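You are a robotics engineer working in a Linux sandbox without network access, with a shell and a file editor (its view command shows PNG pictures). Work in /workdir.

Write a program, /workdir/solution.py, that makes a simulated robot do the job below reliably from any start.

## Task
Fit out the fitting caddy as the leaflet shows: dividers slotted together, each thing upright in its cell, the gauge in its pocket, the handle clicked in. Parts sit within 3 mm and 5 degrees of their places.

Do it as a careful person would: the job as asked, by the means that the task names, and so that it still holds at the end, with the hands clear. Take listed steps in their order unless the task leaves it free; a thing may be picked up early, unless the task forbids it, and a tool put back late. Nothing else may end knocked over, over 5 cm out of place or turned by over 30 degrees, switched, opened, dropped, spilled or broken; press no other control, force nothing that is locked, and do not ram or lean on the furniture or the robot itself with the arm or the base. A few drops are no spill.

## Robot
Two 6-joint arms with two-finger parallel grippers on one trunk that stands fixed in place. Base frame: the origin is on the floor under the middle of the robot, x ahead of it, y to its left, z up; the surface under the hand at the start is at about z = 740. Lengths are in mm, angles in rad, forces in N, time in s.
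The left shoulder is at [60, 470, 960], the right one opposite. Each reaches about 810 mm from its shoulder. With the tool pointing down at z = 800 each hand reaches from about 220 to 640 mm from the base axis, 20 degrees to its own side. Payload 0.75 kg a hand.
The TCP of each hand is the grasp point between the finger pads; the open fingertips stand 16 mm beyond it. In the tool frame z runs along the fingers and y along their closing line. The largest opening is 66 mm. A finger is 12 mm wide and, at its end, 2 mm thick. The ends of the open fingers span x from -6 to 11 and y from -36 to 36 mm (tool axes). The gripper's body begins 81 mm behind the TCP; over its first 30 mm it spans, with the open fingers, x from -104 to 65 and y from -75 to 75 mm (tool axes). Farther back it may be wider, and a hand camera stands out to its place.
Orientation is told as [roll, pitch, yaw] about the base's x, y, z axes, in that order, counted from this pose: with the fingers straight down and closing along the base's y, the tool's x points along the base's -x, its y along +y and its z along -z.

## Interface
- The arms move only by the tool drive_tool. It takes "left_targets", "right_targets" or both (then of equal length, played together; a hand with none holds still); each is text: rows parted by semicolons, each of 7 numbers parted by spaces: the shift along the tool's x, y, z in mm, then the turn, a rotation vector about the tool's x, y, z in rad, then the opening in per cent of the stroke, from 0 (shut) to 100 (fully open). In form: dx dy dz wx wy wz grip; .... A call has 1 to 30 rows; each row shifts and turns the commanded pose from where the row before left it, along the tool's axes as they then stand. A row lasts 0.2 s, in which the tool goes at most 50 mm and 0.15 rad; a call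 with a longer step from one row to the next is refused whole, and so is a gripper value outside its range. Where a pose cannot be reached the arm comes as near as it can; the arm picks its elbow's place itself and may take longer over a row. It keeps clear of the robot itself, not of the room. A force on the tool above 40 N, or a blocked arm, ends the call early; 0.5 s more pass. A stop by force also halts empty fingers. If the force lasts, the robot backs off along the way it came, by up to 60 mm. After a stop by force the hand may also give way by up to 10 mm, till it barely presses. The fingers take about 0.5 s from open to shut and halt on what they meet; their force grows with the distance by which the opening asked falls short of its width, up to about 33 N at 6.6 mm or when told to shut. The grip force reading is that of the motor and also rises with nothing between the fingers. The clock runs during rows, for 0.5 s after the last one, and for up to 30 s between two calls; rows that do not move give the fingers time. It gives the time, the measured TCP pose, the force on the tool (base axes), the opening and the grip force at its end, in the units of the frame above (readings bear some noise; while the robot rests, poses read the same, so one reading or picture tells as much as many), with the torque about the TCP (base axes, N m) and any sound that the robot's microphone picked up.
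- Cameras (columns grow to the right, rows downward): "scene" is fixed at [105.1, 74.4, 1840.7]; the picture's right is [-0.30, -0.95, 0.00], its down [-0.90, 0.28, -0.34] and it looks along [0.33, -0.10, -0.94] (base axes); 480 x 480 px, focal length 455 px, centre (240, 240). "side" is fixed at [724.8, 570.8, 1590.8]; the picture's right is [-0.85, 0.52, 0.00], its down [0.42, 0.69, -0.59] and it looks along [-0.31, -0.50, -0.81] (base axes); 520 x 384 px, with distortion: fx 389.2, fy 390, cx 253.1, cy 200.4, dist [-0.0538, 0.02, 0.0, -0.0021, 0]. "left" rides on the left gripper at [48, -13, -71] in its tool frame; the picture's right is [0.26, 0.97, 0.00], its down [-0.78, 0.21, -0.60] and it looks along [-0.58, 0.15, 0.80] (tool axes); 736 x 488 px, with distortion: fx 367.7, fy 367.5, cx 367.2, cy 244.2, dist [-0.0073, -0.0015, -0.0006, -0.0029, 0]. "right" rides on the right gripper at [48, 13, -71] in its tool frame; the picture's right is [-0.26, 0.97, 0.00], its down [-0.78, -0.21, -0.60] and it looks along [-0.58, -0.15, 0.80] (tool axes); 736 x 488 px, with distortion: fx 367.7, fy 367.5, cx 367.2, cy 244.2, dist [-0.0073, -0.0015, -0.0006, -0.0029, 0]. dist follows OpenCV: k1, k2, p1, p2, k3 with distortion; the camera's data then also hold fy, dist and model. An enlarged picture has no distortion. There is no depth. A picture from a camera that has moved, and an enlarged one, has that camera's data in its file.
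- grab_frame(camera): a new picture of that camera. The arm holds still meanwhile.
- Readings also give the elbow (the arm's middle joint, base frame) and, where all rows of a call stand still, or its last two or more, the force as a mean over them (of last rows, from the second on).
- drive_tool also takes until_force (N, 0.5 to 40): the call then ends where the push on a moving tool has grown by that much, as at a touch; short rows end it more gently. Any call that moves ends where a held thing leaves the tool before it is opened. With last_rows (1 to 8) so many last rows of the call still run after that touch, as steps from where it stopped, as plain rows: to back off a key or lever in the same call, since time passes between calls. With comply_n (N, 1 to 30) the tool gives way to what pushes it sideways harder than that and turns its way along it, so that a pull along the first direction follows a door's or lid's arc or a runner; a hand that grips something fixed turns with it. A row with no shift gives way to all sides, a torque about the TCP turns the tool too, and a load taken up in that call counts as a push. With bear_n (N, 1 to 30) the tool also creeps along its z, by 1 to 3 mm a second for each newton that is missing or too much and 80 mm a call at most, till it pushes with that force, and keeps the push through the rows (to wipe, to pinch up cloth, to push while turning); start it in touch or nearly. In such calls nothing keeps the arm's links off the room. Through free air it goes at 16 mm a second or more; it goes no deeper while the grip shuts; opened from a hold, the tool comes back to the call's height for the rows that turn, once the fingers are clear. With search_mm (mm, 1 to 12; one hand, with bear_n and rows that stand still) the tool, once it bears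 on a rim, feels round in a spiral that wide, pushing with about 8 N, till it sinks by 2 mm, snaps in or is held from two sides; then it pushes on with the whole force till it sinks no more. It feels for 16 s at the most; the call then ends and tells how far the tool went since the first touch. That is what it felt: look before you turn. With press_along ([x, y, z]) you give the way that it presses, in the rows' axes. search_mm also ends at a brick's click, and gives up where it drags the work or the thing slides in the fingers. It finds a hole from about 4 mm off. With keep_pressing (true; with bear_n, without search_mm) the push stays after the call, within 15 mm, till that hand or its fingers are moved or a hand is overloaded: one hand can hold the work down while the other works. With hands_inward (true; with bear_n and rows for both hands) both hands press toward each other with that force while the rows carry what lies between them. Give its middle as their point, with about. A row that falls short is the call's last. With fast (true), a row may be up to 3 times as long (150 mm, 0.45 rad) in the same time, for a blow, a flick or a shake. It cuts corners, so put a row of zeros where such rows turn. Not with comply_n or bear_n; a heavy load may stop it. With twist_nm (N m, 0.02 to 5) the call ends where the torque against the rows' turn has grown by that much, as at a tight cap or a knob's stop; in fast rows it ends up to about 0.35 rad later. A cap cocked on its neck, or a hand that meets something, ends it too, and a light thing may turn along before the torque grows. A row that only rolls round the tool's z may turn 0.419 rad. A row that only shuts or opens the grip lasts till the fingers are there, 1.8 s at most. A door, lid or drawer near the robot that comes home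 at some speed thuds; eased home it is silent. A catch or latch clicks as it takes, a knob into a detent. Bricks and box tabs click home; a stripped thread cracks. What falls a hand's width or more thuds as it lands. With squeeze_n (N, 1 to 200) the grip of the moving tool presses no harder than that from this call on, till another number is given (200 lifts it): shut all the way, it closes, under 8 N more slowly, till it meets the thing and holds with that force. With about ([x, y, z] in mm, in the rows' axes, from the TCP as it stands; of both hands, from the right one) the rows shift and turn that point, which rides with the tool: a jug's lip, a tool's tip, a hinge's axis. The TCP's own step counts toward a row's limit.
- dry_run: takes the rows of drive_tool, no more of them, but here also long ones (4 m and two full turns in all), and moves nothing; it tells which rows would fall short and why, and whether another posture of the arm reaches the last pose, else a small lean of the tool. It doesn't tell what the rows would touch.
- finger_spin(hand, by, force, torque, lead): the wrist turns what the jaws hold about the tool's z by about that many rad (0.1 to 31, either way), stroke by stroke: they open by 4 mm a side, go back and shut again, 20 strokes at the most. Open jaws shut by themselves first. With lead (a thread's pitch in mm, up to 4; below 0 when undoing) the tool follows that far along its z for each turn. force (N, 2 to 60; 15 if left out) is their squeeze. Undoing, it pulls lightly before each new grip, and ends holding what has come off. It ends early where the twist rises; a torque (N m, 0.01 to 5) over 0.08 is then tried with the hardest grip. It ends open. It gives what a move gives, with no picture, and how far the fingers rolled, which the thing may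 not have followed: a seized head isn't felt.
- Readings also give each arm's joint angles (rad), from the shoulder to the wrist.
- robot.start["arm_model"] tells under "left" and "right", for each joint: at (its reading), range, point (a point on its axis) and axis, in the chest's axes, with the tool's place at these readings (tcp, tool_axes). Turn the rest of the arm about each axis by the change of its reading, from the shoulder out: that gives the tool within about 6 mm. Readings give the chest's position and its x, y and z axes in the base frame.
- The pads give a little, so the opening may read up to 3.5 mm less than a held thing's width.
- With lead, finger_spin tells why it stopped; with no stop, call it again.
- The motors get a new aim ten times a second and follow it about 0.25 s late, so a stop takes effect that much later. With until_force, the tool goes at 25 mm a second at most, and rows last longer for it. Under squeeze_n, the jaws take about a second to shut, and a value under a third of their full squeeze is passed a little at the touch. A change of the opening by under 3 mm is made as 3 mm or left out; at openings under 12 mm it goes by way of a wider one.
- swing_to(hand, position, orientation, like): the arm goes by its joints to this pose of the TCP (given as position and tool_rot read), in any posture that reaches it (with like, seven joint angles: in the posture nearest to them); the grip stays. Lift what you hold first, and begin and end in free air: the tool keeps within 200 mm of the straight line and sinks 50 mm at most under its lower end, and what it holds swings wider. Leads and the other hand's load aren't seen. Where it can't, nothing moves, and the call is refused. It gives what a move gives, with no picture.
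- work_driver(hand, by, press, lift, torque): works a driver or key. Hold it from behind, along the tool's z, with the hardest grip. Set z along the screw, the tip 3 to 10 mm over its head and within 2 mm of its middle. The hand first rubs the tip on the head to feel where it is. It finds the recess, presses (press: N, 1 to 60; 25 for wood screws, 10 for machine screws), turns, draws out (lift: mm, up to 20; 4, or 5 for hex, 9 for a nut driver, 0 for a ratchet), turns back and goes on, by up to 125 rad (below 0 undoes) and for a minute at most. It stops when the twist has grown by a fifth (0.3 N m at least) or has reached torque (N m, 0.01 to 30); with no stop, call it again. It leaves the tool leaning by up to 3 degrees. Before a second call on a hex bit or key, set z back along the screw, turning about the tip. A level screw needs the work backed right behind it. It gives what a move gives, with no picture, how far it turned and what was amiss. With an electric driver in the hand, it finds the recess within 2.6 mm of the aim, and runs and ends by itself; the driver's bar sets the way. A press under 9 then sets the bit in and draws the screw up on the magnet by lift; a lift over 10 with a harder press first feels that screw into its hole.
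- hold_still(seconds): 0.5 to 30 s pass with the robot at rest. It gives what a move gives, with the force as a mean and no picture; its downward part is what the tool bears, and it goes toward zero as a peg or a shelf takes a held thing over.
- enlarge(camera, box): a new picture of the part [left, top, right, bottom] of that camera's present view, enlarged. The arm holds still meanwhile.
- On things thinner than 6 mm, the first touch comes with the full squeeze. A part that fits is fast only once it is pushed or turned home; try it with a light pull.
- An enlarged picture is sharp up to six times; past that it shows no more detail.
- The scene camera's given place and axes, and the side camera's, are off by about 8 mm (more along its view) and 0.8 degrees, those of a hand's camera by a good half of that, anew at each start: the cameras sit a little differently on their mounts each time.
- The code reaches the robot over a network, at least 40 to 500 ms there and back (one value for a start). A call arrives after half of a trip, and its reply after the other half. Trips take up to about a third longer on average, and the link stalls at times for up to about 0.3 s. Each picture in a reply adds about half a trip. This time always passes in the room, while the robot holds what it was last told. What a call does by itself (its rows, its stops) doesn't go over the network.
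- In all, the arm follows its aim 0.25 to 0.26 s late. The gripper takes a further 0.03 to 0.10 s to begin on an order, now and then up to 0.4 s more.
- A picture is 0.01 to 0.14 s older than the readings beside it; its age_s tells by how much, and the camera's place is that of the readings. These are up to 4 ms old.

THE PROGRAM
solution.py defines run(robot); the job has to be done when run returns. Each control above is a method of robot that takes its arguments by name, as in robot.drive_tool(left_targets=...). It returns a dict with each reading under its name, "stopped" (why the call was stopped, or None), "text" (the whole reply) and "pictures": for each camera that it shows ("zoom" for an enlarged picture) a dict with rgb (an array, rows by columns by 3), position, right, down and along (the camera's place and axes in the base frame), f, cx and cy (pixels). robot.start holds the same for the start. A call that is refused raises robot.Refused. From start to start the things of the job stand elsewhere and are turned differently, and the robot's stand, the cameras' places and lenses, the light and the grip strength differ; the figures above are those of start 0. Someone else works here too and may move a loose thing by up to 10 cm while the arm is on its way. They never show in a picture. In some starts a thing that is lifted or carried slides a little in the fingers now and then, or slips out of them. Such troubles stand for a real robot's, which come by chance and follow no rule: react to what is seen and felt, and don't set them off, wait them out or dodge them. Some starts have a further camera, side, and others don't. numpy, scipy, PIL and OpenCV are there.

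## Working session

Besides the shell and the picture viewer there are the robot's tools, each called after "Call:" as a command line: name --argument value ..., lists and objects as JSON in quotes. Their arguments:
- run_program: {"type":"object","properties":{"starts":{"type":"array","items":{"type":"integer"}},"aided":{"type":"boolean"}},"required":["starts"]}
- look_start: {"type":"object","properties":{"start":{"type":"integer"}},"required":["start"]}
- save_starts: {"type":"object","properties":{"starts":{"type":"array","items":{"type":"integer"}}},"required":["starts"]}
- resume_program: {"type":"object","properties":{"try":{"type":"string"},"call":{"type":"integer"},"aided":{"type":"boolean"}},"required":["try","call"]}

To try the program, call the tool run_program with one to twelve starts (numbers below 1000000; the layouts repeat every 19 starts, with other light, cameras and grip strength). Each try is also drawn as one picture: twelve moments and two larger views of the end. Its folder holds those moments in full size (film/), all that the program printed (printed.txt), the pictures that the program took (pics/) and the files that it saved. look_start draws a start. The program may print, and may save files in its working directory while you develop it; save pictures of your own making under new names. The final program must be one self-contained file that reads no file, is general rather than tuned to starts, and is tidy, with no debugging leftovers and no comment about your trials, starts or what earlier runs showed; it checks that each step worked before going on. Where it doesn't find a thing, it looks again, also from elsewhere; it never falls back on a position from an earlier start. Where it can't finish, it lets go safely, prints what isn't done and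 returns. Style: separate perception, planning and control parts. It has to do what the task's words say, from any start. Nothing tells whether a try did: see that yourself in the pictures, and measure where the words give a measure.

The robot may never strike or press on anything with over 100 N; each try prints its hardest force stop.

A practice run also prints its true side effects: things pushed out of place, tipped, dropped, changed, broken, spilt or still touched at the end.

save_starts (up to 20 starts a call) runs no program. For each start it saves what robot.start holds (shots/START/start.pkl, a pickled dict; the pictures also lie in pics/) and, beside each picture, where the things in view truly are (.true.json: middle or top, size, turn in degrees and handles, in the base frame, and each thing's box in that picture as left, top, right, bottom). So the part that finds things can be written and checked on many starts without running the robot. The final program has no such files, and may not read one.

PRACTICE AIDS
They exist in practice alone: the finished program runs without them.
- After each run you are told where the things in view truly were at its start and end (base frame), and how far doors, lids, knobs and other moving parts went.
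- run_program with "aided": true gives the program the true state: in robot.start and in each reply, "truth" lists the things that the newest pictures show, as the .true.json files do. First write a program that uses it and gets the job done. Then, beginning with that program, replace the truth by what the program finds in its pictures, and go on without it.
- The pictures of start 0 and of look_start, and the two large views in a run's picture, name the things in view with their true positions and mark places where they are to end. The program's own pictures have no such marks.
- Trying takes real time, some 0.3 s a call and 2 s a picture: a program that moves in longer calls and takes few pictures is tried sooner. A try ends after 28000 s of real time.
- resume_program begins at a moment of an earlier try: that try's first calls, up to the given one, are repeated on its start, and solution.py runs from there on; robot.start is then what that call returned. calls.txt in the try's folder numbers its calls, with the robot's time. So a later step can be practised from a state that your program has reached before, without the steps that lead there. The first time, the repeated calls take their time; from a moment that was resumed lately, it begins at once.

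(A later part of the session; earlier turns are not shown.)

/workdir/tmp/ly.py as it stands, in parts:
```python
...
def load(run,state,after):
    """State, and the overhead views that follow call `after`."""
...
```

```bash
cd /workdir; grep -v '^$' runs/032_start57/printed.txt | head -60 | cut -c1-200; grep -n 'pin pot' runs/032_start57/printed.txt | head; cat lib/eyes.py lib/find.py
```

```text
  saved at call 15
long divider 1 left direct cost 1.1 lean 0 [-15.   0.  20.] cpu 15 t 6
  #1 c19 appro78 sup 0.53 all 0.63 [ -1.4   1.7 -47.7   0.3   0.5   1.6]
  #2 c23 appro89 sup 0.73 all 0.65 [-0.6 -0.1  0.1  0.1 -0.1 -0.3]
  #3 c31 slot_216 sup 0.77/0.63 all 0.55/0.58 gap 3.0 sl [ 0.5 -0.2 -1.1 -0.3 -0.3  0.3] [ 1.7 -0.7 69.   0.6 -2.4 -0.2]
  #4 c36 slot_228 sup 0.77/0.61 all 0.55/0.57 gap 3.0 sl [ 0.4 -0.2 -1.7 -0.3 -0.3  0.1] [ 2.4  0.8 40.6  0.3 -2.7  0.3]
  #5 c43 slot_228 sup 0.76/0.63 all 0.55/0.57 gap 3.0 sl [ 0.4 -0.3 -1.7 -0.3 -0.3  0.2] [-0.4  0.  36.  -0.1 -2.1 -0.1]
  #6 c47 slot_228 sup 0.78/0.62 all 0.54/0.57 gap 3.0 sl [ 0.5 -0.2 -1.8 -0.4 -0.3  0.1] [ 1.6 -0.2 37.3  0.  -2.5 -0.2]
  #7 c50 slot_234 sup 0.76/0.67 all 0.55/0.58 gap 3.0 sl [ 0.5 -0.2 -1.5 -0.5 -0.4  0.4] [ 1.8 -0.6 27.5  0.  -2.7 -0.3]
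  #8 c53 slot_234 sup 0.76/0.66 all 0.55/0.56 gap 3.0 sl [ 0.5 -0.2 -1.4 -0.5 -0.4  0.4] [-0.9 -0.6 20.5  0.3 -0.7 -0.3]
  #9 c57 slot_238 sup 0.73/0.63 all 0.55/0.54 gap 3.0 sl [ 0.5 -0.2 -1.5 -0.6 -0.8  0.6] [ 0.6  0.1  0.1  0.  -0.3 -0.3]
  #10 c61 slot_241 sup 0.58/0.65 all 0.57/0.55 [ 0.7  0.5 -0.3  0.2 -0.2 -0.1]
  saved at call 61
long divider 2 left direct cost 1.6 lean 12 [-15.   0.  20.] cpu 21 t 123
  #11 c66 appro78 sup 0.55 all 0.62 [-10.2   2.2 -44.8   0.8  -0.2  -0. ]
  #12 c70 appro89 sup 0.73 all 0.69 [-0.4 -0.1 -0.8  0.5  0.  -0. ]
  #13 c77 slot_216 sup 0.76/0.51 all 0.62/0.56 gap 3.0 sl [ 0.1  0.   0.3 -0.4  0.1  0.1] [ 1.4  0.7 72.9  0.7 -2.5 -0.1]
  #14 c81 slot_228 sup 0.77/0.58 all 0.60/0.59 gap 3.0 sl [ 0.5 -0.  -0.1 -0.3 -0.1  0.1] [ 0.9 -0.2 38.8 -0.1 -2.5  0.2]
  #15 c84 slot_234 sup 0.76/0.69 all 0.60/0.62 gap 3.0 sl [ 0.5 -0.1 -0.2 -0.4  0.1  0.2] [ 1.5 -1.1 28.   0.  -2.4 -0.3]
  #16 c87 slot_234 sup 0.76/0.64 all 0.61/0.60 gap 3.0 sl [ 0.4 -0.1 -0.2 -0.4  0.1  0.1] [-0.9 -0.5 21.4  0.1 -0.7 -0.1]
  #17 c91 slot_238 sup 0.74/0.55 all 0.59/0.56 gap 3.0 sl [ 0.3 -0.1 -0.3 -0.2  0.2  0.1] [-0.4  0.3  0.1 -0.1 -0.1 -0.1]
  #18 c95 slot_241 sup 0.60/0.54 all 0.61/0.56 [-0.2  0.5 -0.1  0.1 -0.1 -0.1]
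  saved at call 95
short divider 1 left direct cost 0.8 lean 0 [ 0.  0. 20.] cpu 25 t 188
  #19 c100 appro78 sup 0.62 all 0.62 [ -0.4   0.6 -45.7   0.1   0.1   0.5]
  #20 c104 appro89 sup 0.73 all 0.71 [-0.3  0.6 -0.8  0.3 -0.1 -0.2]
  #21 c112 slot_216 sup 0.69/0.43 all 0.61/0.52 gap 3.0 sl [-0.2  0.2  0.8 -0.1 -0.3 -0.1] [ 2.8 -0.9 72.4  0.5 -3.8 -0.1]
  #22 c119 slot_228 sup 0.71/0.40 all 0.63/0.50 gap 3.0 sl [-0.1  0.2  0.8  0.2 -0.3 -0.1] [ 1.1  0.7 39.  -0.1 -3.1  0.2]
  #23 c122 slot_234 sup 0.74/0.43 all 0.63/0.51 gap 3.0 sl [-0.   0.2  0.7  0.3 -0.2 -0.1] [ 2.2 -0.6 30.5 -0.1 -3.5  0.1]
  #24 c125 slot_234 sup 0.68/0.44 all 0.62/0.51 gap 3.0 sl [-0.2  0.2  0.6  0.3 -0.4 -0.2] [-0.5 -0.5 20.4  0.1 -0.9  0. ]
  #25 c129 slot_238 sup 0.61/0.50 all 0.60/0.46 gap 3.0 sl [-0.3  0.2  0.6  0.1 -0.2 -0.1] [ 0.7 -0.6 -0.1 -0.   0.1  0.2]
  #26 c133 slot_241 sup 0.57/0.42 all 0.59/0.46 [ 0.8 -0.6 -0.1 -0.1  0.1  0.2]
  saved at call 133
short divider 2 left direct cost 1.5 lean 12 [ 0.  0. 20.] cpu 30 t 271
  #27 c138 appro78 sup 0.59 all 0.61 [ -9.6  -0.4 -44.7   0.2  -0.   -0.3]
  #28 c142 appro89 sup 0.77 all 0.62 [ 0.5  0.   0.2  0.5 -0.   0.1]
  #29 c150 slot_216 sup 0.65/0.47 all 0.61/0.51 gap 3.0 sl [-0.5  0.2 -0.7  0.4 -0.1 -0.1] [-0.9 -1.4 74.1 -0.4 -3.2  0.1]
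  #30 c154 slot_228 sup 0.73/0.37 all 0.57/0.49 gap 3.0 sl [-0.4  0.2 -1.2  0.4  0.  -0.3] [ 1.   0.4 37.   0.  -3.1  0.1]
  #31 c157 slot_234 sup 0.68/0.44 all 0.57/0.51 gap 3.0 sl [-0.5  0.2 -1.2  0.3  0.  -0.2] [ 1.2 -0.7 29.7  0.  -3.6  0. ]
  #32 c160 slot_234 sup 0.65/0.40 all 0.54/0.50 gap 3.0 sl [-0.6  0.2 -1.1  0.2  0.1 -0.3] [-0.3  0.  19.8  0.2 -0.9 -0. ]
  #33 c164 slot_238 sup 0.56/0.49 all 0.53/0.48 gap 3.0 sl [-0.6  0.2 -1.2  0.1  0.4 -0.2] [ 0.1 -0.3 -0.  -0.1  0.1 -0. ]
  #34 c168 slot_241 sup 0.49/0.46 all 0.56/0.47 [ 0.2 -0.4  0.  -0.3  0.1 -0.2]
  saved at call 168
short divider 3 left direct cost 3.9 lean 21 [-48.   0.  20.] cpu 35 t 342
  #35 c174 appro78 sup 0.65 all 0.56 [-17.5  -0.3 -42.5   0.   -0.2  -0.2]
  #36 c178 appro89 sup 0.78 all 0.67 [ 0.8 -0.8 -0.2  0.6  0.  -0. ]
  #37 c186 slot_216 sup 0.72/0.42 all 0.58/0.50 gap 3.0 sl [ 0.3  0.3 -0.7  0.4  0.6 -0.5] [-1.7 -1.  74.  -0.5 -3.1 -0.2]
  #38 c190 slot_228 sup 0.72/0.48 all 0.52/0.49 gap 3.0 sl [ 0.2  0.3 -0.5  0.4  0.6 -0.4] [ 1.  -0.1 39.2 -0.1 -3.5 -0. ]
  #39 c193 slot_234 sup 0.65/0.40 all 0.50/0.47 gap 3.0 sl [ 0.2  0.3 -0.6  0.3  0.7 -0.4] [ 0.7  0.2 29.3 -0.1 -3.6 -0. ]
  #40 c196 slot_234 sup 0.69/0.37 all 0.49/0.45 gap 3.0 sl [ 0.1  0.3 -0.5  0.2  0.6 -0.3] [-0.4 -0.3 21.5 -0.1 -1.3 -0.1]
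  #41 c200 slot_238 sup 0.78/0.53 all 0.49/0.47 gap 3.0 sl [ 0.1  0.2 -0.4  0.1  0.3 -0.4] [-0.1 -0.1  0.5 -0.3 -0.6 -0.1]
  #42 c204 slot_241 sup 0.46/0.46 all 0.53/0.46 [-0.1 -0.5 -0.1 -0.4 -0.1 -0.2]
  saved at call 204
black reel right direct cost 3.0 lean 28 [ 3.  0. 42.] cpu 43 t 417
  #43 c209 appro78 sup 0.77 all 0.74 [-26.2  -3.3 -39.6  -0.3  -0.4   0.3]
  #44 c213 appro89 sup 0.69 all 0.69 [-0.6 -0.  -0.6 -0.   0.1  0.1]
  #45 c223 set_d173 sup 0.59/0.58 all 0.70/0.52 gap 32.7 sl [-0.3 -0.2 -0.9 -1.4  0.2  0.3] [ 2.2  3.  68.6  2.1 -0.5  0. ]
  #46 c229 set_d178 sup 0.52/0.62 all 0.58/0.50 gap 32.7 sl [-0.2 -0.3 -1.  -1.4  0.1  0.3] [ 0.9  0.7  6.6 -0.   0.1  0. ]
  #47 c236 set_d183 sup 0.50/0.61 all 0.58/0.50 gap 32.7 sl [-0.2 -0.3 -1.1 -1.3  0.4  0.2] [ 0.3  0.  -0.1 -0.   0.   0. ]
  #48 c240 set_d191 sup 0.70/0.58 all 0.70/0.50 [0.2 0.2 0.  0.  0.  0. ]
148:Trying again: no hand can take the pin pot where it seems to be.
150:   found pin pot None [ 860. -124.  758.] x [ 0.02  0.   -1.  ] z [ 0.95 -0.32  0.02] tilt 89 moved ?
152:Trying again: no hand can take the pin pot where it seems to be.
154:   found pin pot None [ 875. -192.  758.] x [ 0.02  0.01 -1.  ] z [0.16 0.99 0.02] tilt 89 moved ?
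156:Trying again: no hand can take the pin pot where it seems to be.
158:   found pin pot None [ 858. -189.  758.] x [ 0.04  0.01 -1.  ] z [0.28 0.96 0.02] tilt 89 moved ?
160:Trying again: no hand can take the pin pot where it seems to be.
162:   found pin pot None [ 863. -172.  758.] x [ 0.02  0.02 -1.  ] z [0.23 0.97 0.02] tilt 89 moved ?
164:Trying again: no hand can take the pin pot where it seems to be.
166:   found pin pot None [ 886. -132.  758.] x [-0.02 -0.01 -1.  ] z [-0.96  0.29  0.02] tilt 89 moved ?
from arm import *

# ======================================================================================
# Perception 3: keeping track of the parts and the hands.
# ======================================================================================

PLATFORM = Body('platform', [box((-300, 180), (-640, 640), (700, 833), 'robot', drawn=False)])
TILES = [(x, y) for x in (370, 640) for y in (-450, -150, 150, 450)]
SURE = 0.3                              # the least credit at which a part counts as seen


class Eyes:
    def __init__(self, link, kit, arms):
        self.link, self.kit, self.arms = link, kit, arms
        pictures = link.reading['pictures']
        self.overhead = Frame(camera_pose(pictures['scene']))
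        cameras = {'scene': self.overhead, **{arm.name: arm.camera for arm in arms}}
        self.lenses = {name: View(pictures[name], frame) for name, frame in cameras.items()}
        self.robot = [PLATFORM] + [body for arm in arms for body in (arm.hand, arm.limbs)]
        self.known = []                             # the parts whose places are known
        self.measured = set()                       # those of them that a hand's camera has seen there
        self.shades = {}                            # the colour that each thing was found to have
        self.lost = {}                              # where a part was before it went missing
        self.refuted = collections.defaultdict(list)    # poses at which a close look missed a part

    def view(self, camera, points=None):
        """A new picture, enlarged on the points if there are any, with the robot masked."""
        lens, box = self.lenses[camera], None
        if points is not None:
            pixels = lens.project(points)
            size = lens.size * np.clip((np.ptp(pixels, axis=0) / lens.size).max(), 1 / 6, 1)
            corner = np.clip((pixels.min(0) + pixels.max(0) - size) / 2, 0, lens.size - size)
            box = [int(value) for value in (*corner, *(corner + size))]
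        view = View(self.link.picture(camera, box), lens.parent)
        if camera == 'scene':
            view.hide(self.robot, 0.012 * view.focal[0])
        else:
            view.hide([lens.parent.parent], 0.015 * view.focal[0])
        return view

    def family(self, root):
        return [root] + [part for part in self.known if part.parent is root]

    def standing(self):
        """The parts that rest on the table."""
        return [part for part in self.known if part.parent is None]

    def forget(self, root):
        self.known = [part for part in self.known if root not in part.chain()]
        if root in self.measured or root not in self.lost:
            self.lost[root] = root.p
        self.measured.discard(root)
        root.ride(None)

    def refute(self, part):
        self.refuted[part].append(corners(part))
        self.forget(part)

    def missing(self):
        return [part for part in self.kit.parts if part.parent is None and part not in self.known]

    def overhead_views(self):
        square = np.array(list(itertools.product((-180, 180), (-195, 195), [TABLE + 25])))
        return [self.view('scene')] + [self.view('scene', square + [x, y, 0]) for x, y in TILES]

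    def guesses(self, bodies, views):
        """Put bodies[0] in turn at each place where it may be. One that was lost can also lie
        on its side, rest on other parts, or sit in any free place that is made for it."""
        root, ground = bodies[0], [part for part in self.known if part.parent or part.place is None]
        loose = [part for part in self.known if part not in ground]
        fallen = root in self.lost and root in self.kit.steps
        for rest, on_top in itertools.product(root.rests if fallen else root.rests[:1], range(1 + fallen)):
            for T in candidates(bodies, views, loose if on_top else self.known, rest, self.lost.get(root)):
                root.T = T
                if fallen:
                    if lay(root, ground, views[0].p) < 3 and on_top:
                        continue
                    try_out(bodies, views, self.known)
                    lay(root, ground, views[0].p)
                yield
        for support, place in root.homes * fallen:
            taken = [norm((part.local - place)[:3, 3] * [1, 1, 3]) < 10 for part in self.family(support)[1:]]
            if support in self.known and not any(taken):
                root.parent, root.local = support, place
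                yield

    def find(self, roots, views):
        """Search the views for parts that are missing."""
        for root in roots:
            bodies, trials = [root] + [part for part in self.kit.steps if part.parent is root], [(0.0, None, root.T)]
            for _ in self.guesses(bodies, views):
                sure = try_out(bodies, views, self.known) * nearness(root.p, self.lost.get(root))
                doubts = sum(norm(corners(root)[:, None] - old, axis=2).min(1).max() < 14 for old in self.refuted[root])
                trials.append((sure * 0.7 ** doubts, root.parent, root.local))
            sure, root.parent, root.local = max(trials, key=lambda trial: trial[0])
            if sure < SURE:
                root.ride(None)
                continue
            self.known += bodies
            if root in self.kit.things:
                self.shades[root] = shade_of(root, sharpest(views, root.p)[0], self.known)
        self.tell_apart()

    def tell_apart(self):
        """Reels differ by their colours alone: share out those on the table among the names, all at once."""
        reels = [thing for thing in self.kit.things if 'reel' in thing.name and thing.parent is None]
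        found = [(reel.T, self.shades[reel]) for reel in reels if reel in self.known]
        misfits = [[norm(shade - features(COLOURS[reel.colour])) ** 2 for reel in reels] for _, shade in found]
        self.known = [part for part in self.known if part not in reels]
        for i, j in zip(*linear_sum_assignment(np.reshape(misfits, (len(found), len(reels))))):
            reels[j].T, self.shades[reels[j]] = found[i]
            self.known.append(reels[j])

    def confirm(self, views, least_sight=0.2):
        """Follow small shifts of what stands on the table, and forget what has visibly gone."""
        for root in self.standing():
            chosen, bodies = sharpest(views, apply(root.T, root.centre), 1 + (root.radius > 60)), self.family(root)
            fit = Fit(chosen, bodies, self.known, {root: spread(3, 8 if root.radius < 60 else 1.5)[:, FLAT]})
            sure = credit(fit.explore().refine(), bodies, np.nan, least_sight)
            if not sure > SURE:
                fit.undo()
            if sure < 0.75 * SURE:
                self.forget(root)

    def glance(self):
        """Whether the loose things, as far as they are in sight from above, are still where they were."""
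        things = [part for part in self.standing() if part in self.kit.things]
        if things:
            view = self.view('scene', np.vstack([corners(part, 15) for part in things]))
            for thing in things:
                fit = Fit([view], [thing], self.known, {thing: spread(2.5, 3)[:, FLAT]}).refine((3.0, 1.5))
                sure = credit(fit, [thing], 1.0, 0.7)
                fit.undo()
                if sure < 0.6 * SURE:
                    return False
        return True

    def level_overhead(self, views):
        """Correct the overhead camera's height and tilt by the sizes and heights of the parts."""
        free = {part: spread(30, 5)[:, FLAT] for part in self.standing()}
        free[self.overhead] = spread(15, 0.8)[:, 2:5]
        return Fit(views[1:], self.known, self.known, free).refine((2.5, 2.0, 1.1))

    def calibrate(self, arm):
        """Find how the camera sits on the hand, by the edges of the open fingers. They stand out
        best where the brighter of two backgrounds is kept."""
        picture, earlier = self.link.picture(arm.name), self.lenses[arm.name].rgb
        brighter = picture['rgb'].mean(2, keepdims=True) > earlier.mean(2, keepdims=True)
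        view = View({**picture, 'rgb': np.where(brighter, picture['rgb'], earlier)}, arm.camera)
        fit = Fit([view], [arm.hand], [arm.hand], {arm.camera: spread([4, 4, 6], 0.3, arm.camera.T[:3, :3])})
        trials = []
        for state in 1.3 * np.random.default_rng(0).normal(size=(40, 6)):
            fit.adopt(state)
            trials.append((fit.explore().refine((5.0, 3.0, 2.0, 1.1)).support()[0], fit.state))
        fit.adopt(max(trials, key=lambda trial: trial[0])[1])
        return fit.refine()

    def locate(self, arm, view, freedom):
        return Fit([view], self.known, self.known + self.robot, {arm.hand: freedom}).explore().refine()

    def register(self):
        """Find both hands in the overhead camera's map, and shift the map into the robot's frame."""
        fits = [self.locate(arm, self.view(arm.name), spread(14, 2.5)) for arm in self.arms]
        offset = np.mean([arm.read[:3, 3] - arm.hand.p for arm in self.arms], axis=0) * (X + Y)
        for frame in self.standing() + [self.overhead] + [arm.hand for arm in self.arms]:
            frame.T = shift(*offset) @ frame.T
        for arm, fit in zip(self.arms, fits):
            arm.sighted(fit.doubt(arm.hand))

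    def look(self, arm, part, observer, freedom):
        """See where the arm's hand and the part truly are, through its own camera and that of
        an observer. `freedom` is how far the part may be from where it is believed to be.
        Tell whether it was seen; if not, nothing is learnt."""
        watchers = [arm] + [observer] * (observer is not None)
        views = [self.view(arm.name)]
        handed = observer is not None and observer.held is part
        if handed:
            views.append(self.view(observer.name))
        elif observer:
            rim = along_edges(corners(self.kit.caddy, 8)[1::2], 30)
            rim = rim[np.argsort(norm(rim - part.p, axis=1))[:len(rim) // 2]]
            views.append(self.view(observer.name, np.vstack([corners(part, 28), rim])))
        others = [body for body in self.known if part not in body.chain()]
        free = {body: spread(1.5, 0.4 if body.radius > 60 else 3)[:, FLAT] for body in others
                if body.parent is None and any(view.faces(body) for view in views)}
        free.update({watcher.hand: np.linalg.cholesky(watcher.doubt) for watcher in watchers})
        free[part] = freedom
        trials = []
        for width in (1.0, 2.5):
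            fit = Fit(views, self.known, self.known + self.robot, {frame: width * S for frame, S in free.items()})
            if handed:
                fit.explore([arm.hand], others).explore([observer.hand], [part])
            elif observer:
                fit.explore([observer.hand], others)
            fit.explore([arm.hand]).explore([part]).refine()
            shares = [share for share, weight in (fit.support(part, view) for view in views) if weight > 8]
            clarity = min(shares + [fit.support()[0]])
            trials.append((clarity + fit.support()[0] - 0.01 * width, fit, fit.state, fit.support()[0], presence(fit, part)))
            fit.undo()
            if clarity > SURE + 0.07:
                break
        _, fit, state, overall, own = max(trials, key=lambda trial: trial[0])
        self.fit = fit
        if overall < SURE or own < SURE * (0.6 if handed or part.parent in (arm.hand, self.kit.caddy) else 1):
            return False
        fit.adopt(state)
        self.measured.add(part)
        for watcher in watchers:
            watcher.sighted(fit.doubt(watcher.hand))
        return True

    def inspect(self, watchers):
        """Measure all that is in the caddy through these hands' cameras; tell which things are gone."""
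        caddy, inside = self.kit.caddy, self.family(self.kit.caddy)[1:]
        views = [self.view(arm.name, np.vstack([corners(part, 20) for part in [caddy] + inside])) for arm in watchers]
        free = {arm.hand: 1.5 * np.linalg.cholesky(arm.doubt) for arm in watchers}
        free.update({part: 1.5 * freedom_at_rest(part) for part in [caddy] + inside})
        fit = Fit(views, [caddy] + inside, self.known + self.robot, free)
        for frame in [arm.hand for arm in watchers] + inside:
            fit.explore([frame])
        self.fit = fit.refine()
        return [part for part in inside if part in self.kit.things and presence(fit, part) < 0.6 * SURE]


def presence(fit, part):
    """How sure it is that the part is there: by its edges, or where those are faint, by its colours too."""
    return max(fit.support(part)[0], credit(fit, [part]))


from fit import *

# ======================================================================================
# Perception 2: finding a part anywhere on the table.
# ======================================================================================

AREA = np.array([[190.0, -680.0], [900.0, 660.0]])      # where the table may be
FLAT = [0, 1, 5]                                        # the twists of a thing that stays on it


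def faces_seen(view, bodies, scene):
    """Samples of the bodies' faces that are in sight: the features found on them, their materials
    and normals, and the share of all samples that they make up."""
    centres = np.concatenate([apply(b.T, b.centres) for b in bodies])
    reach = np.concatenate([b.radii for b in bodies]) * view.focal[0] / norm(centres - view.p, axis=1)
    pixels = view.project(centres)
    low, high = (pixels - reach[:, None]).min(0), (pixels + reach[:, None]).max(0)
    grid = low + np.random.default_rng(0).random((900 if bodies[0].radius < 60 else 4000, 2)) * (high - low)
    rays = view.rays(grid)
    depth, normal, material, _ = cast(bodies, view.p, rays)
    on = np.flatnonzero(np.isfinite(depth) & (material != 'print'))
    seen = on[view.shows(grid[on], 0) & (cast(scene, view.p, rays[on])[0] > depth[on] - 0.5)]
    found = view.image[grid[seen, 1].astype(int), grid[seen, 0].astype(int)] - view.tint()
    return found, material[seen], normal[seen], len(seen) / max(len(on), 1)


def colour_match(view, bodies, scene):
    """How well the colours on the bodies' visible faces agree with the picture (0 to 1), and
    the share of their faces that is in sight."""
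    found, material, normal, sight = faces_seen(view, bodies, scene)
    if len(found) < 12:
        return 0.0, 0.0
    matches = []
    for glare in (0, 0.15, 0.35):
        expected = looks(material, normal, glare)
        error, vivid = found - expected, norm(expected[:, 1:] - TABLE_LOOK[1:], axis=1)
        misfit = (error[:, 0] / (0.55 - 0.3 * normal[:, 2].clip(0))) ** 2 + (norm(error[:, 1:], axis=1) / (0.09 + 0.25 * vivid)) ** 2
        matches.append(np.exp(-0.5 * misfit).mean() * (1 - glare / 2))
    return max(matches), sight


def shade_of(thing, view, scene):
    """The features found on the faces that should have the thing's own colour and look upward."""
    found, material, normal, _ = faces_seen(view, [thing], scene)
    chosen = (material == thing.colour) & (normal[:, 2] > 0.8)
    return np.median(found[chosen], axis=0) if chosen.sum() > 8 else features(COLOURS[thing.colour])


def top_view(views, height, cell, known=()):
    """The views' features on a level grid (rows along x, columns along y); later views win."""
    coarse = (np.arange(a + 3.5 * cell, b, 8 * cell) for a, b in AREA.T)
    grid = np.stack(np.meshgrid(*coarse, [height], indexing='ij'), -1)[:, :, 0]
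    plan = np.zeros((8 * grid.shape[0], 8 * grid.shape[1], 3), np.float32) + TABLE_LOOK
    for view in views:
        pixels = np.where((grid - view.p) @ view.T[:3, 2:3] > 20, view.project(grid), -1e5)
        pixels = cv2.resize(pixels.astype(np.float32), None, fx=8, fy=8)
        seen = cv2.remap(1 - view.hidden, pixels, None, cv2.INTER_NEAREST)[..., None] > 0
        np.copyto(plan, cv2.remap(view.image - view.tint(), pixels, None, cv2.INTER_LINEAR, borderMode=cv2.BORDER_REPLICATE), where=seen)
    for body in known:
        corners = apply(body.T, np.concatenate([s.segments(1e4 * X)[:, 0] for s in body.solids]))
        outline = views[0].at_height(views[0].project(corners), height)[:, :2]
        hull = cv2.convexHull(((outline - AREA[0]) / cell)[:, ::-1].round().astype(np.int32))
        cv2.fillConvexPoly(plan, hull, TABLE_LOOK.tolist())
    return plan


def nearness(points, origin):
    """A weight for places: a part that was lost at `origin` (if not None) is likelier near there."""
    return 1.0 if origin is None else 0.72 + 0.28 * np.exp(-0.5 * (norm(points[..., :2] - origin[:2], axis=-1) / 130) ** 2)


def candidates(bodies, views, known, rest, origin=None):
    """Poses for bodies[0] (the others ride on it) where the table looks most like it from above.
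    `rest` is its pose when it rests at the origin; what is `known` is left out of the views."""
    root, kept = bodies[0], bodies[0].local
    root.T = rest
    half = max(norm(apply(b.T, b.centre)[:2]) + b.radius for b in bodies) + 8
    cell = 1.3 if half < 70 else 4.0
    span = cell * np.arange(-int(half / cell), int(half / cell) + 1)
    eye = 1e5 * Z
    rays = unit(np.stack(np.meshgrid(span, span, [0], indexing='ij'), -1).reshape(-1, 3) - eye)
    depth, normal, material, _ = cast(bodies, eye, rays)
    root.local = kept
    solid = np.isfinite(depth)
    height = np.median(eye[2] + (depth * rays[:, 2])[solid])
    pattern = looks(material, normal).astype(np.float32).reshape(len(span), -1, 3)
    pattern = np.log(cv2.GaussianBlur(np.exp(2 * pattern), (0, 0), 0.8)) / 2
    plan = top_view(views, TABLE + height, cell, known)
    mask = cv2.dilate(solid.reshape(len(span), -1).astype(np.float32), cv2.getStructuringElement(cv2.MORPH_ELLIPSE, (7, 7)))
    period = 2 * np.pi if lying(rest) else root.period
    yaws = np.arange(0, max(period, 0.01), min(4.5 * cell / half, 0.3))
    scores = 0
    for share, detail in ((0.4, False), (0.6, True)) if half < 70 else ((1.0, False),):
        a, b = ((layer - (cv2.GaussianBlur(layer, (0, 0), 2.2) if detail else TABLE_LOOK)) * np.float32([1, 2, 2])
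                for layer in (plan, pattern))
        a = np.pad(a, [[len(span) // 2] * 2] * 2 + [[0, 0]])
        energy, layers = (a * a).sum(2), []
        for yaw in yaws:
            spin = cv2.getRotationMatrix2D((len(span) // 2,) * 2, yaw / DEG, 1)
            turned, within = (cv2.warpAffine(c, spin, mask.shape) for c in (b * mask[..., None], mask))
            layers.append(2 * cv2.matchTemplate(a, turned, cv2.TM_CCORR)
                          / (cv2.matchTemplate(energy, within, cv2.TM_CCORR) + (turned ** 2).sum()))
        scores += share * np.array(layers)
    best, which = np.max(scores, 0), np.argmax(scores, 0)
    places = AREA[0] + cell * np.moveaxis(np.indices(best.shape), 0, -1)
    best *= (best > 0.3) * nearness(places, origin) ** 2
    half_turns, found = (0, np.pi) if period > np.pi else (0,), []
    while len(found) < (5 if origin is None else 14) and best.max() > 0:
        i, j = np.unravel_index(best.argmax(), best.shape)
        found += [upright(*places[i, j], TABLE, yaws[which[i, j]] + yaw) @ rest for yaw in half_turns]
        cv2.circle(best, (int(j), int(i)), int((0.3 if lying(rest) else 0.6) * half / cell), -1, -1)
    return found


def lay(part, supports, eye):
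    """Lift or lower the part, and tilt it, until it rests on the table and the supports, staying on the line
    of sight from the eye; tell by how much it rose."""
    def surface(bodies, side):
        far = centre + side * 1e5 * Z
        rays = unit(centre + grid - far)
        return far[2] + cast(bodies, far, rays)[0] * rays[:, 2]

    centre, span = apply(part.T, part.centre), np.arange(-part.radius, part.radius, 3.0)
    grid = np.array(list(itertools.product(span, span, [0])))
    sunk = np.maximum(surface(supports, 1), TABLE) - surface([part], -1)
    under = np.isfinite(sunk)
    middle = grid[under].mean(0)
    # Its weight is shared out over the highest ground; the prices of that balance are its slopes and its rise.
    balance = linprog(-sunk[under], A_eq=(grid[under] - middle + Z).T, b_eq=Z, bounds=(0, 20 / under.sum()))
    slope_x, slope_y, rise = np.clip(-balance.eqlin.marginals, [-0.6, -0.6, -60], [0.6, 0.6, 60])
    pivot, sight = centre + middle, eye - centre
    part.T = pose(turn([slope_y, -slope_x, 0]), pivot + rise * sight / sight[2]) @ shift(*-pivot) @ part.T
    return rise


def sharpest(views, point, count=1):
    """The views that show the point largest and well inside their frames."""
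    def worth(view):
        pixel, scale = view.project(point), view.focal[0] / norm(point - view.p)
        return scale * view.shows(pixel) * np.clip(np.minimum(pixel, view.size - pixel).min() / (40 * scale), 0, 1) ** 2
    return sorted(views, key=worth, reverse=True)[:count]


def credit(fit, bodies, unseen=0.0, least_sight=0.2):
    """How sure it is (0 to 1) that the fitted bodies are where they now stand; `unseen` if
    too little of them is in sight."""
    support = np.array([fit.support(body) for body in bodies])
    colour, sight = np.array([colour_match(view, bodies, fit.bodies) for view in fit.views]).T
    if support[:, 1].sum() < 8 or sight.max() < least_sight:
        return unseen
    return np.sqrt(np.average(support[:, 0], weights=support[:, 1]) * np.average(colour, weights=sight))


def freedom_at_rest(part):
    """How far a part may have shifted while it stood on the table, in a cell or in a slot."""
    lever = part.T[:3, :3] @ part.centre
    if lying(part.T):
        return spread([2, 2, 1], np.array([60, 60, 100]) / part.radius, lever=lever)
    if part.radius < 60 or part.parent is None:
        return spread(2, 2 if part.radius < 60 else 0.5)[:, FLAT]
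    if part.parent.name == 'caddy':
        return spread([0.6, 0.5, 1], [1, 0.5, 0.3], part.T[:3, :3])
    return spread([1.5, 0.6, 0.3], [6 if part.parent.name == 'rack' else 1.5, 0.2, 0.3], part.T[:3, :3])


def try_out(bodies, views, known):
    """Fit bodies[0] to the views from where it roughly is, and tell the credit of that."""
    root = bodies[0]
    chosen = sharpest(views, apply(root.T, root.centre), 1 + (root.radius > 60))
    loose = spread(4 + root.radius / 30, 8 if root.radius < 60 else 2.5, lever=root.T[:3, :3] @ root.centre)[:, FLAT]
    freedom = 1.5 * freedom_at_rest(root) if root.parent else loose
    return credit(Fit(chosen, bodies, bodies + known, {root: freedom}).explore().refine(), bodies)
```

```bash
cd /workdir; ls runs/032_start57/pics | head -20; ls runs/032_start57/dbg | head; cat tmp/sv.py; cat lib/dbg.py
```

```text
000_left.json
000_left.png
000_right.json
000_right.png
000_scene.json
000_scene.png
000_side.json
000_side.png
002_left.json
002_left.png
005_right.json
005_right.png
006_scene.json
006_scene.png
007_zoom.json
007_zoom.png
008_zoom.json
008_zoom.png
009_zoom.json
009_zoom.png
001.jpg
002.jpg
003.jpg
004.jpg
005.jpg
006.jpg
007.jpg
008.jpg
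009.jpg
010.jpg
import sys;sys.path[:0]=['/workdir/lib']
from dbg import *
import find
os.makedirs('/tmp/w',exist_ok=True);os.chdir('/tmp/w')
J=Dev(rec.Replay(f'/workdir/runs/{sys.argv[1]}/rec.pkl'))
c0=find.credit
def credit(fit,bodies,*a):
    r=c0(fit,bodies,*a)
    if 'reel' in bodies[0].name or 'chalk' in bodies[0].name: print('  ',bodies[0].name,bodies[0].p.round(),'credit %.2f'%r,'support',np.round(fit.support(bodies[0]),2),'colour',np.round(colour_match(fit.views[0],bodies,fit.bodies),2),'tint',fit.views[0].tint())
    return r
find.credit=credit
J.survey()
V=[unpack for unpack in J.pics]
ims=[rec.unpack(r)['pictures'] for n,k,r in list(rec.records(f'/workdir/runs/{sys.argv[1]}/rec.pkl'))[5:14]]
mont([list(p.values())[0]['rgb'][...,::-1].copy() for p in ims],'/workdir/tmp/a.png',5,0.7)
"""Development only."""
import os,sys;os.environ['OMP_NUM_THREADS']='1'
from job import *
from dev import draw,mont,time
import rec,pickle,traceback
S=np.array([1,1,1,57.3,57.3,57.3])
class Dev(Job):
    LIMIT=4500
    KEEP=('rack_drawn','troubled');TRIES=7
    def __init__(s,robot):
        if not isinstance(robot,rec.Replay): robot=rec.Recorder(robot)
        super().__init__(robot);s.robot=robot;s.k=0;s.start_path=os.path.abspath('rec.pkl');os.makedirs('dbg',exist_ok=True);s.direct=True;s.grip=np.eye(4)
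        nt=s.planner.next_transfer;pic=s.link.picture;s.pics=[];s.snap=True;s.t0=time.time()
        def picture(*a):
            if time.time()-s.t0>s.LIMIT: raise rec.End('watchdog')
            s.pics=s.pics[-9:]+[pic(*a)];return s.pics[-1]
        s.link.picture=picture
        def next_transfer(part):
            s.way,s.direct=way,direct=nt(part);g=way.grip
            if way.arm: print(part.name,way.arm.name,'direct' if direct else 'HANDOVER','cost %.1f lean %.0f'%(way.cost,np.degrees(np.arccos(-(way.start@g)[2,2]))*np.sign(g[0,2]+1e-6)),apply(g,PADS).round(),'cpu %.0f t %.0f'%(time.process_time(),s.link.reading['t']),flush=True)
            return way,direct
        s.planner.next_transfer=next_transfer;mt=s.planner.meeting;g0=s.eyes.guesses
        def meeting(giver,part):
            t=time.time();w=mt(giver,part);s.direct=True
            print('MEETING',part.name,giver.name,'cost %.1f'%w.cost,*([w.goal[:3,3],'yaw %.0f'%(yaw_of(w.goal)/DEG),'pads',apply(w.start@w.grip,PADS).round(),'z',(w.start@w.grip)[:3,2]] if w.arm else []),'%.0fs'%(time.time()-t),flush=True)
            return w
        s.planner.meeting=meeting
    def shot(s,tag):
        f=s.eyes.fit;s.k+=1
        cv2.imwrite('dbg/%03d.jpg'%s.k,np.hstack([cv2.resize(draw(f,v),(736,488)) for v in f.views]),[cv2.IMWRITE_JPEG_QUALITY,85])
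        return '#%d c%d %s'%(s.k,s.robot.n,tag)
    def approach(s,arm,part,grip): s.grip=grip;super().approach(arm,part,grip)
    def see(s,arm,part,observer=None,loose=1.0):
        fr=sys._getframe(1);fr=fr.f_back if fr.f_code.co_name in('measure','see') else fr;tag=fr.f_code.co_name[:5]+str(fr.f_lineno)
        st=s.state();s.pics=[]
        try: super().see(arm,part,observer,loose)
        finally:
            s.debug(tag,arm,part);st.update(k=s.k,tag=tag,args=(arm.name,part.name,observer and observer.name,loose),pics=rec.pack({'pictures':dict(enumerate(s.pics))}),grip=s.grip)
            if s.snap: pickle.dump(st,open('looks.pkl','ab'))
    def debug(s,tag,arm,part):
        f=s.eyes.fit;o=s.shot(tag)+' sup '+'/'.join('%.2f'%f.support(part,v)[0] for v in f.views)+' all '+'/'.join('%.2f'%f.support(None,v)[0] for v in f.views)
        if part.place is None: print(' ',o);return
        goal=s.kit.caddy.T@part.place if s.direct or s.way.goal is None else s.way.goal;P=shift(*apply(s.grip,PADS))
        e=twist_between(np.eye(4),inv(part.T@s.grip)@arm.hand.T) if tag[:5]=='appro' else misplacement(part,goal)
        if arm.held: o+=' gap %.1f sl %s'%(arm.gap,(twist_between(inv(s.grip)@P,part.local@P)*S).round(1))
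        print(' ',o,(e*S).round(1),flush=True)
    def slide_rack(s,d): print('SLIDE RACK',d);super().slide_rack(d)
    def review(s):
        old={b:b.T for b in s.eyes.known};print('REVIEW c%d'%s.robot.n);super().review()
        for b in s.kit.parts:
            if b not in s.eyes.known: print('   missing',b.name)
            elif b not in old or b.parent is None and norm(b.p-old[b][:3,3])>4: print('   found',b.name,b.parent and b.parent.name,b.p.round(),'x',b.T[:3,0],'z',b.T[:3,2],'tilt %.0f'%(tilt_of(b.T)/DEG),'moved',round(norm(b.p-old[b][:3,3])) if b in old else '?')
    def inspect(s):
        super().inspect();f=s.eyes.fit;print('INSPECT',s.shot(''),'caddy %.2f'%f.support(s.kit.caddy)[0])
        for p in s.kit.steps:
            if p in f.targets: print('   %-16s %.2f %4.0f'%(p.name,*f.support(p)),(misplacement(p,s.kit.caddy.T@p.place)*S).round(1),'' if s.in_place(p) else 'NOT IN PLACE')
    def insist(s,*a):
        n=s.robot.n;r=super().insist(*a)
        if s.robot.n>n: s.save()
        return r
    def advance(s,part):
        s.tries=getattr(s,'tries',collections.Counter());s.tries[part]+=1
        if s.tries[part]>1: s.save()
        if s.tries[part]>s.TRIES: raise rec.End('too many tries')
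        try: super().advance(part)
        except Hopeless as e: raise rec.End(str(e))
    def seek(s,part):
        s.save();print('SEEK',part.name);super().seek(part)
    def state(s):
        return dict(parts={b.name:(b.T,b.parent.name if b.parent else None) for b in s.kit.parts},known=[b.name for b in s.eyes.known],overhead=s.eyes.overhead.T,table=s.planner.table,
            arms=[(a.camera.local,a.error.samples,a.friction.bias,a.aim,a.aim_known,a.opening,a.squeeze,a.held.name if a.held else None) for a in s.arms],
            measured=[b.name for b in s.eyes.measured],shades={b.name:v for b,v in s.eyes.shades.items()},lost={b.name:v for b,v in s.eyes.lost.items()},refuted={b.name:v for b,v in s.eyes.refuted.items()},
            reading={k:v for k,v in s.link.reading.items() if k!='pictures'},start=s.start_path,n=s.robot.n,clicked=s.link.clicked,extra={k:getattr(s,k) for k in s.KEEP})
    def save(s):
        pickle.dump(s.state(),open('state_%d.pkl'%s.robot.n,'wb'));print('  saved at call',s.robot.n)
def resumed(robot,path,cls=None):
    st=pickle.load(open('/workdir/runs/'+path,'rb')) if isinstance(path,str) else path
    J=(cls or Dev)(rec.Replay(st['start']));J.start_path=st['start'];J.link.reading=st['reading']
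    if robot: J.robot=J.link.robot=robot if isinstance(robot,rec.Replay) else rec.Recorder(robot)
    J.robot.n=st['n'];J.link.clicked=st.get('clicked',False)
    by={b.name:b for b in J.kit.parts+[a.hand for a in J.arms]}
    for a,(cam,samples,bias,a.aim,a.aim_known,a.opening,a.squeeze,held) in zip(J.arms,st['arms']):
        a.friction.bias=bias*(abs(bias).max()<.1);a.camera.local=cam;a.error.samples=samples[:-1];a.error.add(*samples[-1][:3]);a.held=by.get(held);a.refresh()
    for b in J.kit.parts: b.parent=None;b.T=st['parts'][b.name][0]
    for b in J.kit.parts: b.ride(by.get(st['parts'][b.name][1]))
    J.eyes.known=[by[n] for n in st['known']];J.eyes.overhead.T=st['overhead'];J.planner.table=st['table']
    J.eyes.measured={by[n] for n in st.get('measured',st['known'])};J.eyes.shades={b:st.get('shades',{}).get(b.name,features(COLOURS[b.colour])) for b in J.kit.things};J.eyes.refuted.update({by[n]:v for n,v in st.get('refuted',{}).items()})
    J.eyes.lost={by[n]:v for n,v in st.get('lost',{}).items()}
    for k,v in st['extra'].items(): setattr(J,k,v)
    return J

def main(robot,path=None,todo=None,cls=None):
    J=resumed(robot,path,cls) if path else (cls or Dev)(robot)
    for a in J.arms:
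        def press(q,f,a=a,p=a.press):
            try: p(q,f)
            finally: print('   press',f[2],'force',a.force,'moved',(twist_between(a.kinematics.forward(q),a.read)*S).round(1),'gap',a.gap,J.link.reading.get('heard'))
        a.press=press
    try:
        try: todo(J) if todo else J.assemble() if path else J.work()
        except Hopeless as e: print('Stopping',e)
        J.once(J.withdraw)
    except rec.End as e: print('END',e)
    except Exception: print(traceback.format_exc())
    print({k:(n,round(t)) for k,(n,t) in rec.TIMES.items()})
    print('UNDONE',[p.name for p in J.kit.steps if not J.in_place(p)],'calls',J.robot.n,'t %.0f real %.0f cpu %.0f'%(J.link.reading['t'],time.time()-J.t0,time.process_time()))
    print('\n'*1200)
```

```bash
cd /workdir; export OMP_NUM_THREADS=1; python - <<'E'
import pickle,numpy as np
np.set_printoptions(suppress=True,precision=1)
for n in (15,576):
    st=pickle.load(open(f'runs/032_start57/state_{n}.pkl','rb'))
    for k,(T,p) in st['parts'].items(): print(n,k,T[:3,3],p,k in st['known'])
import cv2,glob
fs=sorted(glob.glob('runs/032_start57/pics/0[01][0-9]_*.png'))
print(fs[:20])
ims=[cv2.resize(cv2.imread(f),(480,480)) for f in fs if 'zoom' in f or 'scene' in f][1:10]
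cv2.imwrite('tmp/a.png',np.vstack([np.hstack(ims[i:i+3]) for i in (0,3,6)]))
E
cat lib/parts.py | sed -n 100,212p
```

```text
15 caddy [384.3 -10.  740. ] None True
15 rack [418.9 336.6 740. ] None True
15 stand [532.1  23.2 740. ] None True
15 long divider 1 [397.9 337.8 746. ] rack True
15 long divider 2 [523.7 330.7 746. ] rack True
15 short divider 1 [356.  340.2 746. ] rack True
15 short divider 2 [439.9 335.4 746. ] rack True
15 short divider 3 [481.8 333.  746. ] rack True
15 black reel [ 358.4 -409.   740. ] None True
15 blue reel [ 567.4 -157.   740. ] None True
15 grey reel [ 592.7 -393.8  740. ] None True
15 white reel [ 293.6 -206.7  740. ] None True
15 red reel [ 599.1 -239.8  740. ] None True
15 purple reel [ 589.7 -326.4  740. ] None True
15 needle case [ 432.6 -410.   740. ] None True
15 button pot [ 451.3 -325.9  740. ] None True
15 pincushion [ 345.2 -334.   740. ] None True
15 yellow pot [ 392.  -249.3  740. ] None True
15 chalk box [ 516.5 -249.3  740. ] None True
15 pin pot [ 867.1 -176.4  740. ] None True
15 gauge [314.1 342.6 746. ] rack True
15 handle [532.1  23.2 745. ] stand True
576 caddy [385.4 -11.1 740. ] None True
576 rack [417.9 337.8 740. ] None True
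576 stand [532.8  23.3 740. ] None True
576 long divider 1 [359.8 -12.  745.7] caddy True
576 long divider 2 [411.8 -10.7 745.9] caddy True
576 short divider 1 [385.7  40.3 745.9] caddy True
576 short divider 2 [385.5 -11.5 746. ] caddy True
576 short divider 3 [385.7 -63.6 745.9] caddy True
576 black reel [436.6  67.7 746. ] caddy True
576 blue reel [436.3  15.9 746. ] caddy True
576 grey reel [437.9 -36.3 746. ] caddy True
576 white reel [438.6 -88.9 746. ] caddy True
576 red reel [384.7  67.4 746. ] caddy True
576 purple reel [384.7  15.7 746. ] caddy True
576 needle case [386.4 -36.5 746. ] caddy True
576 button pot [386.8 -89.1 746. ] caddy True
576 pincushion [333.3  66.5 746. ] caddy True
576 yellow pot [333.2  15.1 746. ] caddy True
576 chalk box [334.5 -37.1 746. ] caddy True
576 pin pot [ 866.2 -176.5  740. ] None True
576 gauge [313.1 343.3 746. ] rack True
576 handle [532.8  23.3 745. ] stand True
['runs/032_start57/pics/000_left.png', 'runs/032_start57/pics/000_right.png', 'runs/032_start57/pics/000_scene.png', 'runs/032_start57/pics/000_side.png', 'runs/032_start57/pics/002_left.png', 'runs/032_start57/pics/005_right.png', 'runs/032_start57/pics/006_scene.png', 'runs/032_start57/pics/007_zoom.png', 'runs/032_start57/pics/008_zoom.png', 'runs/032_start57/pics/009_zoom.png', 'runs/032_start57/pics/010_zoom.png', 'runs/032_start57/pics/011_zoom.png', 'runs/032_start57/pics/012_zoom.png', 'runs/032_start57/pics/013_zoom.png', 'runs/032_start57/pics/014_zoom.png', 'runs/032_start57/pics/015_left.png', 'runs/032_start57/pics/017_right.png', 'runs/032_start57/pics/018_zoom.png']
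class Part(Body):
    """A body with its size, the turn after which it looks the same (0: round), and its place
    in the caddy's frame."""

    def __init__(self, name, solids, size, period, place=None):
        super().__init__(name, solids)
        self.length, self.width, self.height = size
        self.period, self.place = period, place
        self.rests = [np.eye(4)]                    # the ways it may rest on the table
        self.homes = []                             # the (support, pose) of each place that can hold it
        self.grip_height, self.grip_places, self.grip_rolls, self.grip_depths = self.height - 8, (0,), (0,), (0,)
        self.side_grips = []                        # the (x, z, yaw) at which it is picked up when it lies
        self.play, self.squeeze = (18, 6), 14       # how much wider the fingers come and go; their force

    def breadth(self, hand):
        """How wide it is between the fingers of a hand that has this pose in its frame."""
        return self.width


class Thing(Part):
    """What stands in a cell."""

    def __init__(self, name, colour, solids, width, height, grip_depth, grip_height=None, period=0.0):
        super().__init__(name, solids, (width, width, height), period)
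        self.colour = colour
        self.rests.append(pose(turn(Y * np.pi / 2), (-height / 2, 0, width / 2)))
        self.grip_height, self.grip_depths = grip_height or self.grip_height, (grip_depth, 0)
        self.side_grips = [(0, 11, np.pi / 2), (0, 11, -np.pi / 2)]


class Slotted(Part):
    """What goes in by its two ends, which lie `tip` from its middle. The first end is set down
    `setback` short of its place, and gropes along and across its slot by `groping`."""

    def __init__(self, name, solids, size, place, tip, setback, groping):
        super().__init__(name, solids, size, np.pi, place)
        self.tip, self.setback, self.groping = tip, setback, groping
        self.rests = [pose(turn(X * np.pi / 2), (0, self.height / 2, self.width / 2))]
        self.squeeze = 200


class Plate(Slotted):
    def __init__(self, name, solids, size, place, grip_places, setback=1.5, groping=1.5):
        super().__init__(name, solids, size, place, size[0] / 2, setback, (0, groping))
        self.grip_places, self.play = grip_places, (32, 12)
        ends = np.outer([self.tip - 25, self.tip - 9], [1, -1]).ravel()
        self.side_grips = list(itertools.product(ends, [self.height / 2], (0, np.pi)))

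    def breadth(self, hand):
        return self.height if abs(hand[2, 1]) > 0.7 else self.width


class Handle(Slotted):
    def __init__(self):
        super().__init__('handle', handle_solids(), (255, 20, BAR + 10), shift(0, 0, SEAT), SOCKET, 0.0, (2.2, 2.2))
        self.grip_height, self.grip_depths, self.play = BAR, (9, 0), (26, 20)
        self.side_grips = list(itertools.product((30, -30), [BAR], (0, np.pi)))
        self.grip_rolls = np.array([0, 15, -15, 30, -30, 42, -42, 54, -54]) * DEG


def make_things():
    """The things in the order of their cells. Those with domes are gripped below these."""
    needle_case = lathe([(16.1, 0), (16.1, 34)], 'orange') + lathe([(17.3, 34), (17.3, 49.8), (12.8, 54.5), (4, 57)], 'orange')
    pincushion = lathe([(19.2, 0), (19.2, 22.1)], 'walnut') + lathe([(19.2, 22.1), (17.8, 33), (14.2, 41), (5, 46.3)], 'pink')
    chalk_box = [box((-18.9, 18.9), (-18.9, 18.9), (0, 47.5), 'teal'), printing(13, 47.5)]
    return [*(Thing(f'{colour} reel', colour, reel_solids(colour), 34, 55, 6)
              for colour in ('black', 'blue', 'grey', 'white', 'red', 'purple')),
            Thing('needle case', 'orange', needle_case, 35, 57, 5, grip_height=45),
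            Thing('button pot', 'green', pot_solids('green', 19, 48), 38, 48, 4),
            Thing('pincushion', 'pink', pincushion, 38.4, 45, 5, grip_height=34),
            Thing('yellow pot', 'yellow', lathe([(19.1, 0), (19.1, 39), (16.3, 44)], 'yellow'), 38, 44, 3),
            Thing('chalk box', 'teal', chalk_box, 37.8, 47.5, 3, period=np.pi / 2),
            Thing('pin pot', 'brown', pot_solids('brown', 18.6, 44), 37.2, 44, 2)]


class Kit:
    """All parts; `steps` lists the loose ones in the leaflet's order."""

    def __init__(self):
        self.caddy = Part('caddy', caddy_solids(), (268, 196, RIM), 2 * np.pi)
        self.rack = Part('rack', [box((-45, 45), (-130, 130), (0, 13.6), 'oak')], (211, 260, 34), 2 * np.pi)
        bosses = [solid for s in (-1, 1) for solid in lathe([(8.9, 5), (8.9, 22)], 'oak', s * SOCKET)]
        self.stand = Part('stand', [box((-135, 135), (-25, 25), (0, 5), 'oak'), *bosses], (270, 50, 5), np.pi)
        longs = [Plate(f'long divider {i + 1}', divider_solids(105.5, SHORT_SLOTS, 0, 13.7, 28), (211, 4, 28),
                       shift(0, y, FLOOR), (-15, -36, 15)) for i, y in enumerate(LONG_SLOTS)]
        shorts = [Plate(f'short divider {i + 1}', divider_solids(79.5, LONG_SLOTS, 28, 14.3, 0), (159, 4, 28),
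                        upright(x, 0, FLOOR, np.pi / 2), (0, -48)) for i, x in enumerate(SHORT_SLOTS)]
        self.gauge = Plate('gauge', [box((-75, 75), (-1.5, 1.5), (0, 32), 'gauge')], (150, 3, 32),
                           shift(0, -93.1, POCKET), (0, -25), 4.0, 2.5)
        self.dividers, self.things, self.handle = longs + shorts, make_things(), Handle()
        self.steps = self.dividers + self.things + [self.gauge, self.handle]
        self.parts = [self.caddy, self.rack, self.stand] + self.steps

        cells = [shift(x, y, FLOOR) for y in (52, 0, -52) for x in (-78, -26, 26, 78)]
        for thing, cell in zip(self.things, cells):
            thing.place, thing.homes = cell, [(self.caddy, cell) for cell in cells]
        slots = [shift(0, y, 6) for y in range(-105, 106, 42)]
        for plate, slot in zip([self.gauge, shorts[0], longs[0], shorts[1], shorts[2], longs[1]], slots):
            plate.parent, plate.local = self.rack, slot
            plate.homes = [(self.rack, slot) for slot in slots] + [(self.caddy, plate.place)]
        self.handle.parent, self.handle.local = self.stand, shift(0, 0, 5)
        self.handle.homes = [(self.stand, self.handle.local), (self.caddy, self.handle.place)]


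def corners(part, margin=0.0):
    """The corners of the box around a part."""
    spans = [(-part.length / 2 - margin, part.length / 2 + margin), (-part.width / 2 - margin, part.width / 2 + margin),
             (0, part.height + margin)]
    return apply(part.T, list(itertools.product(*spans)))


def lying(T):
    return tilt_of(T) > 1
```

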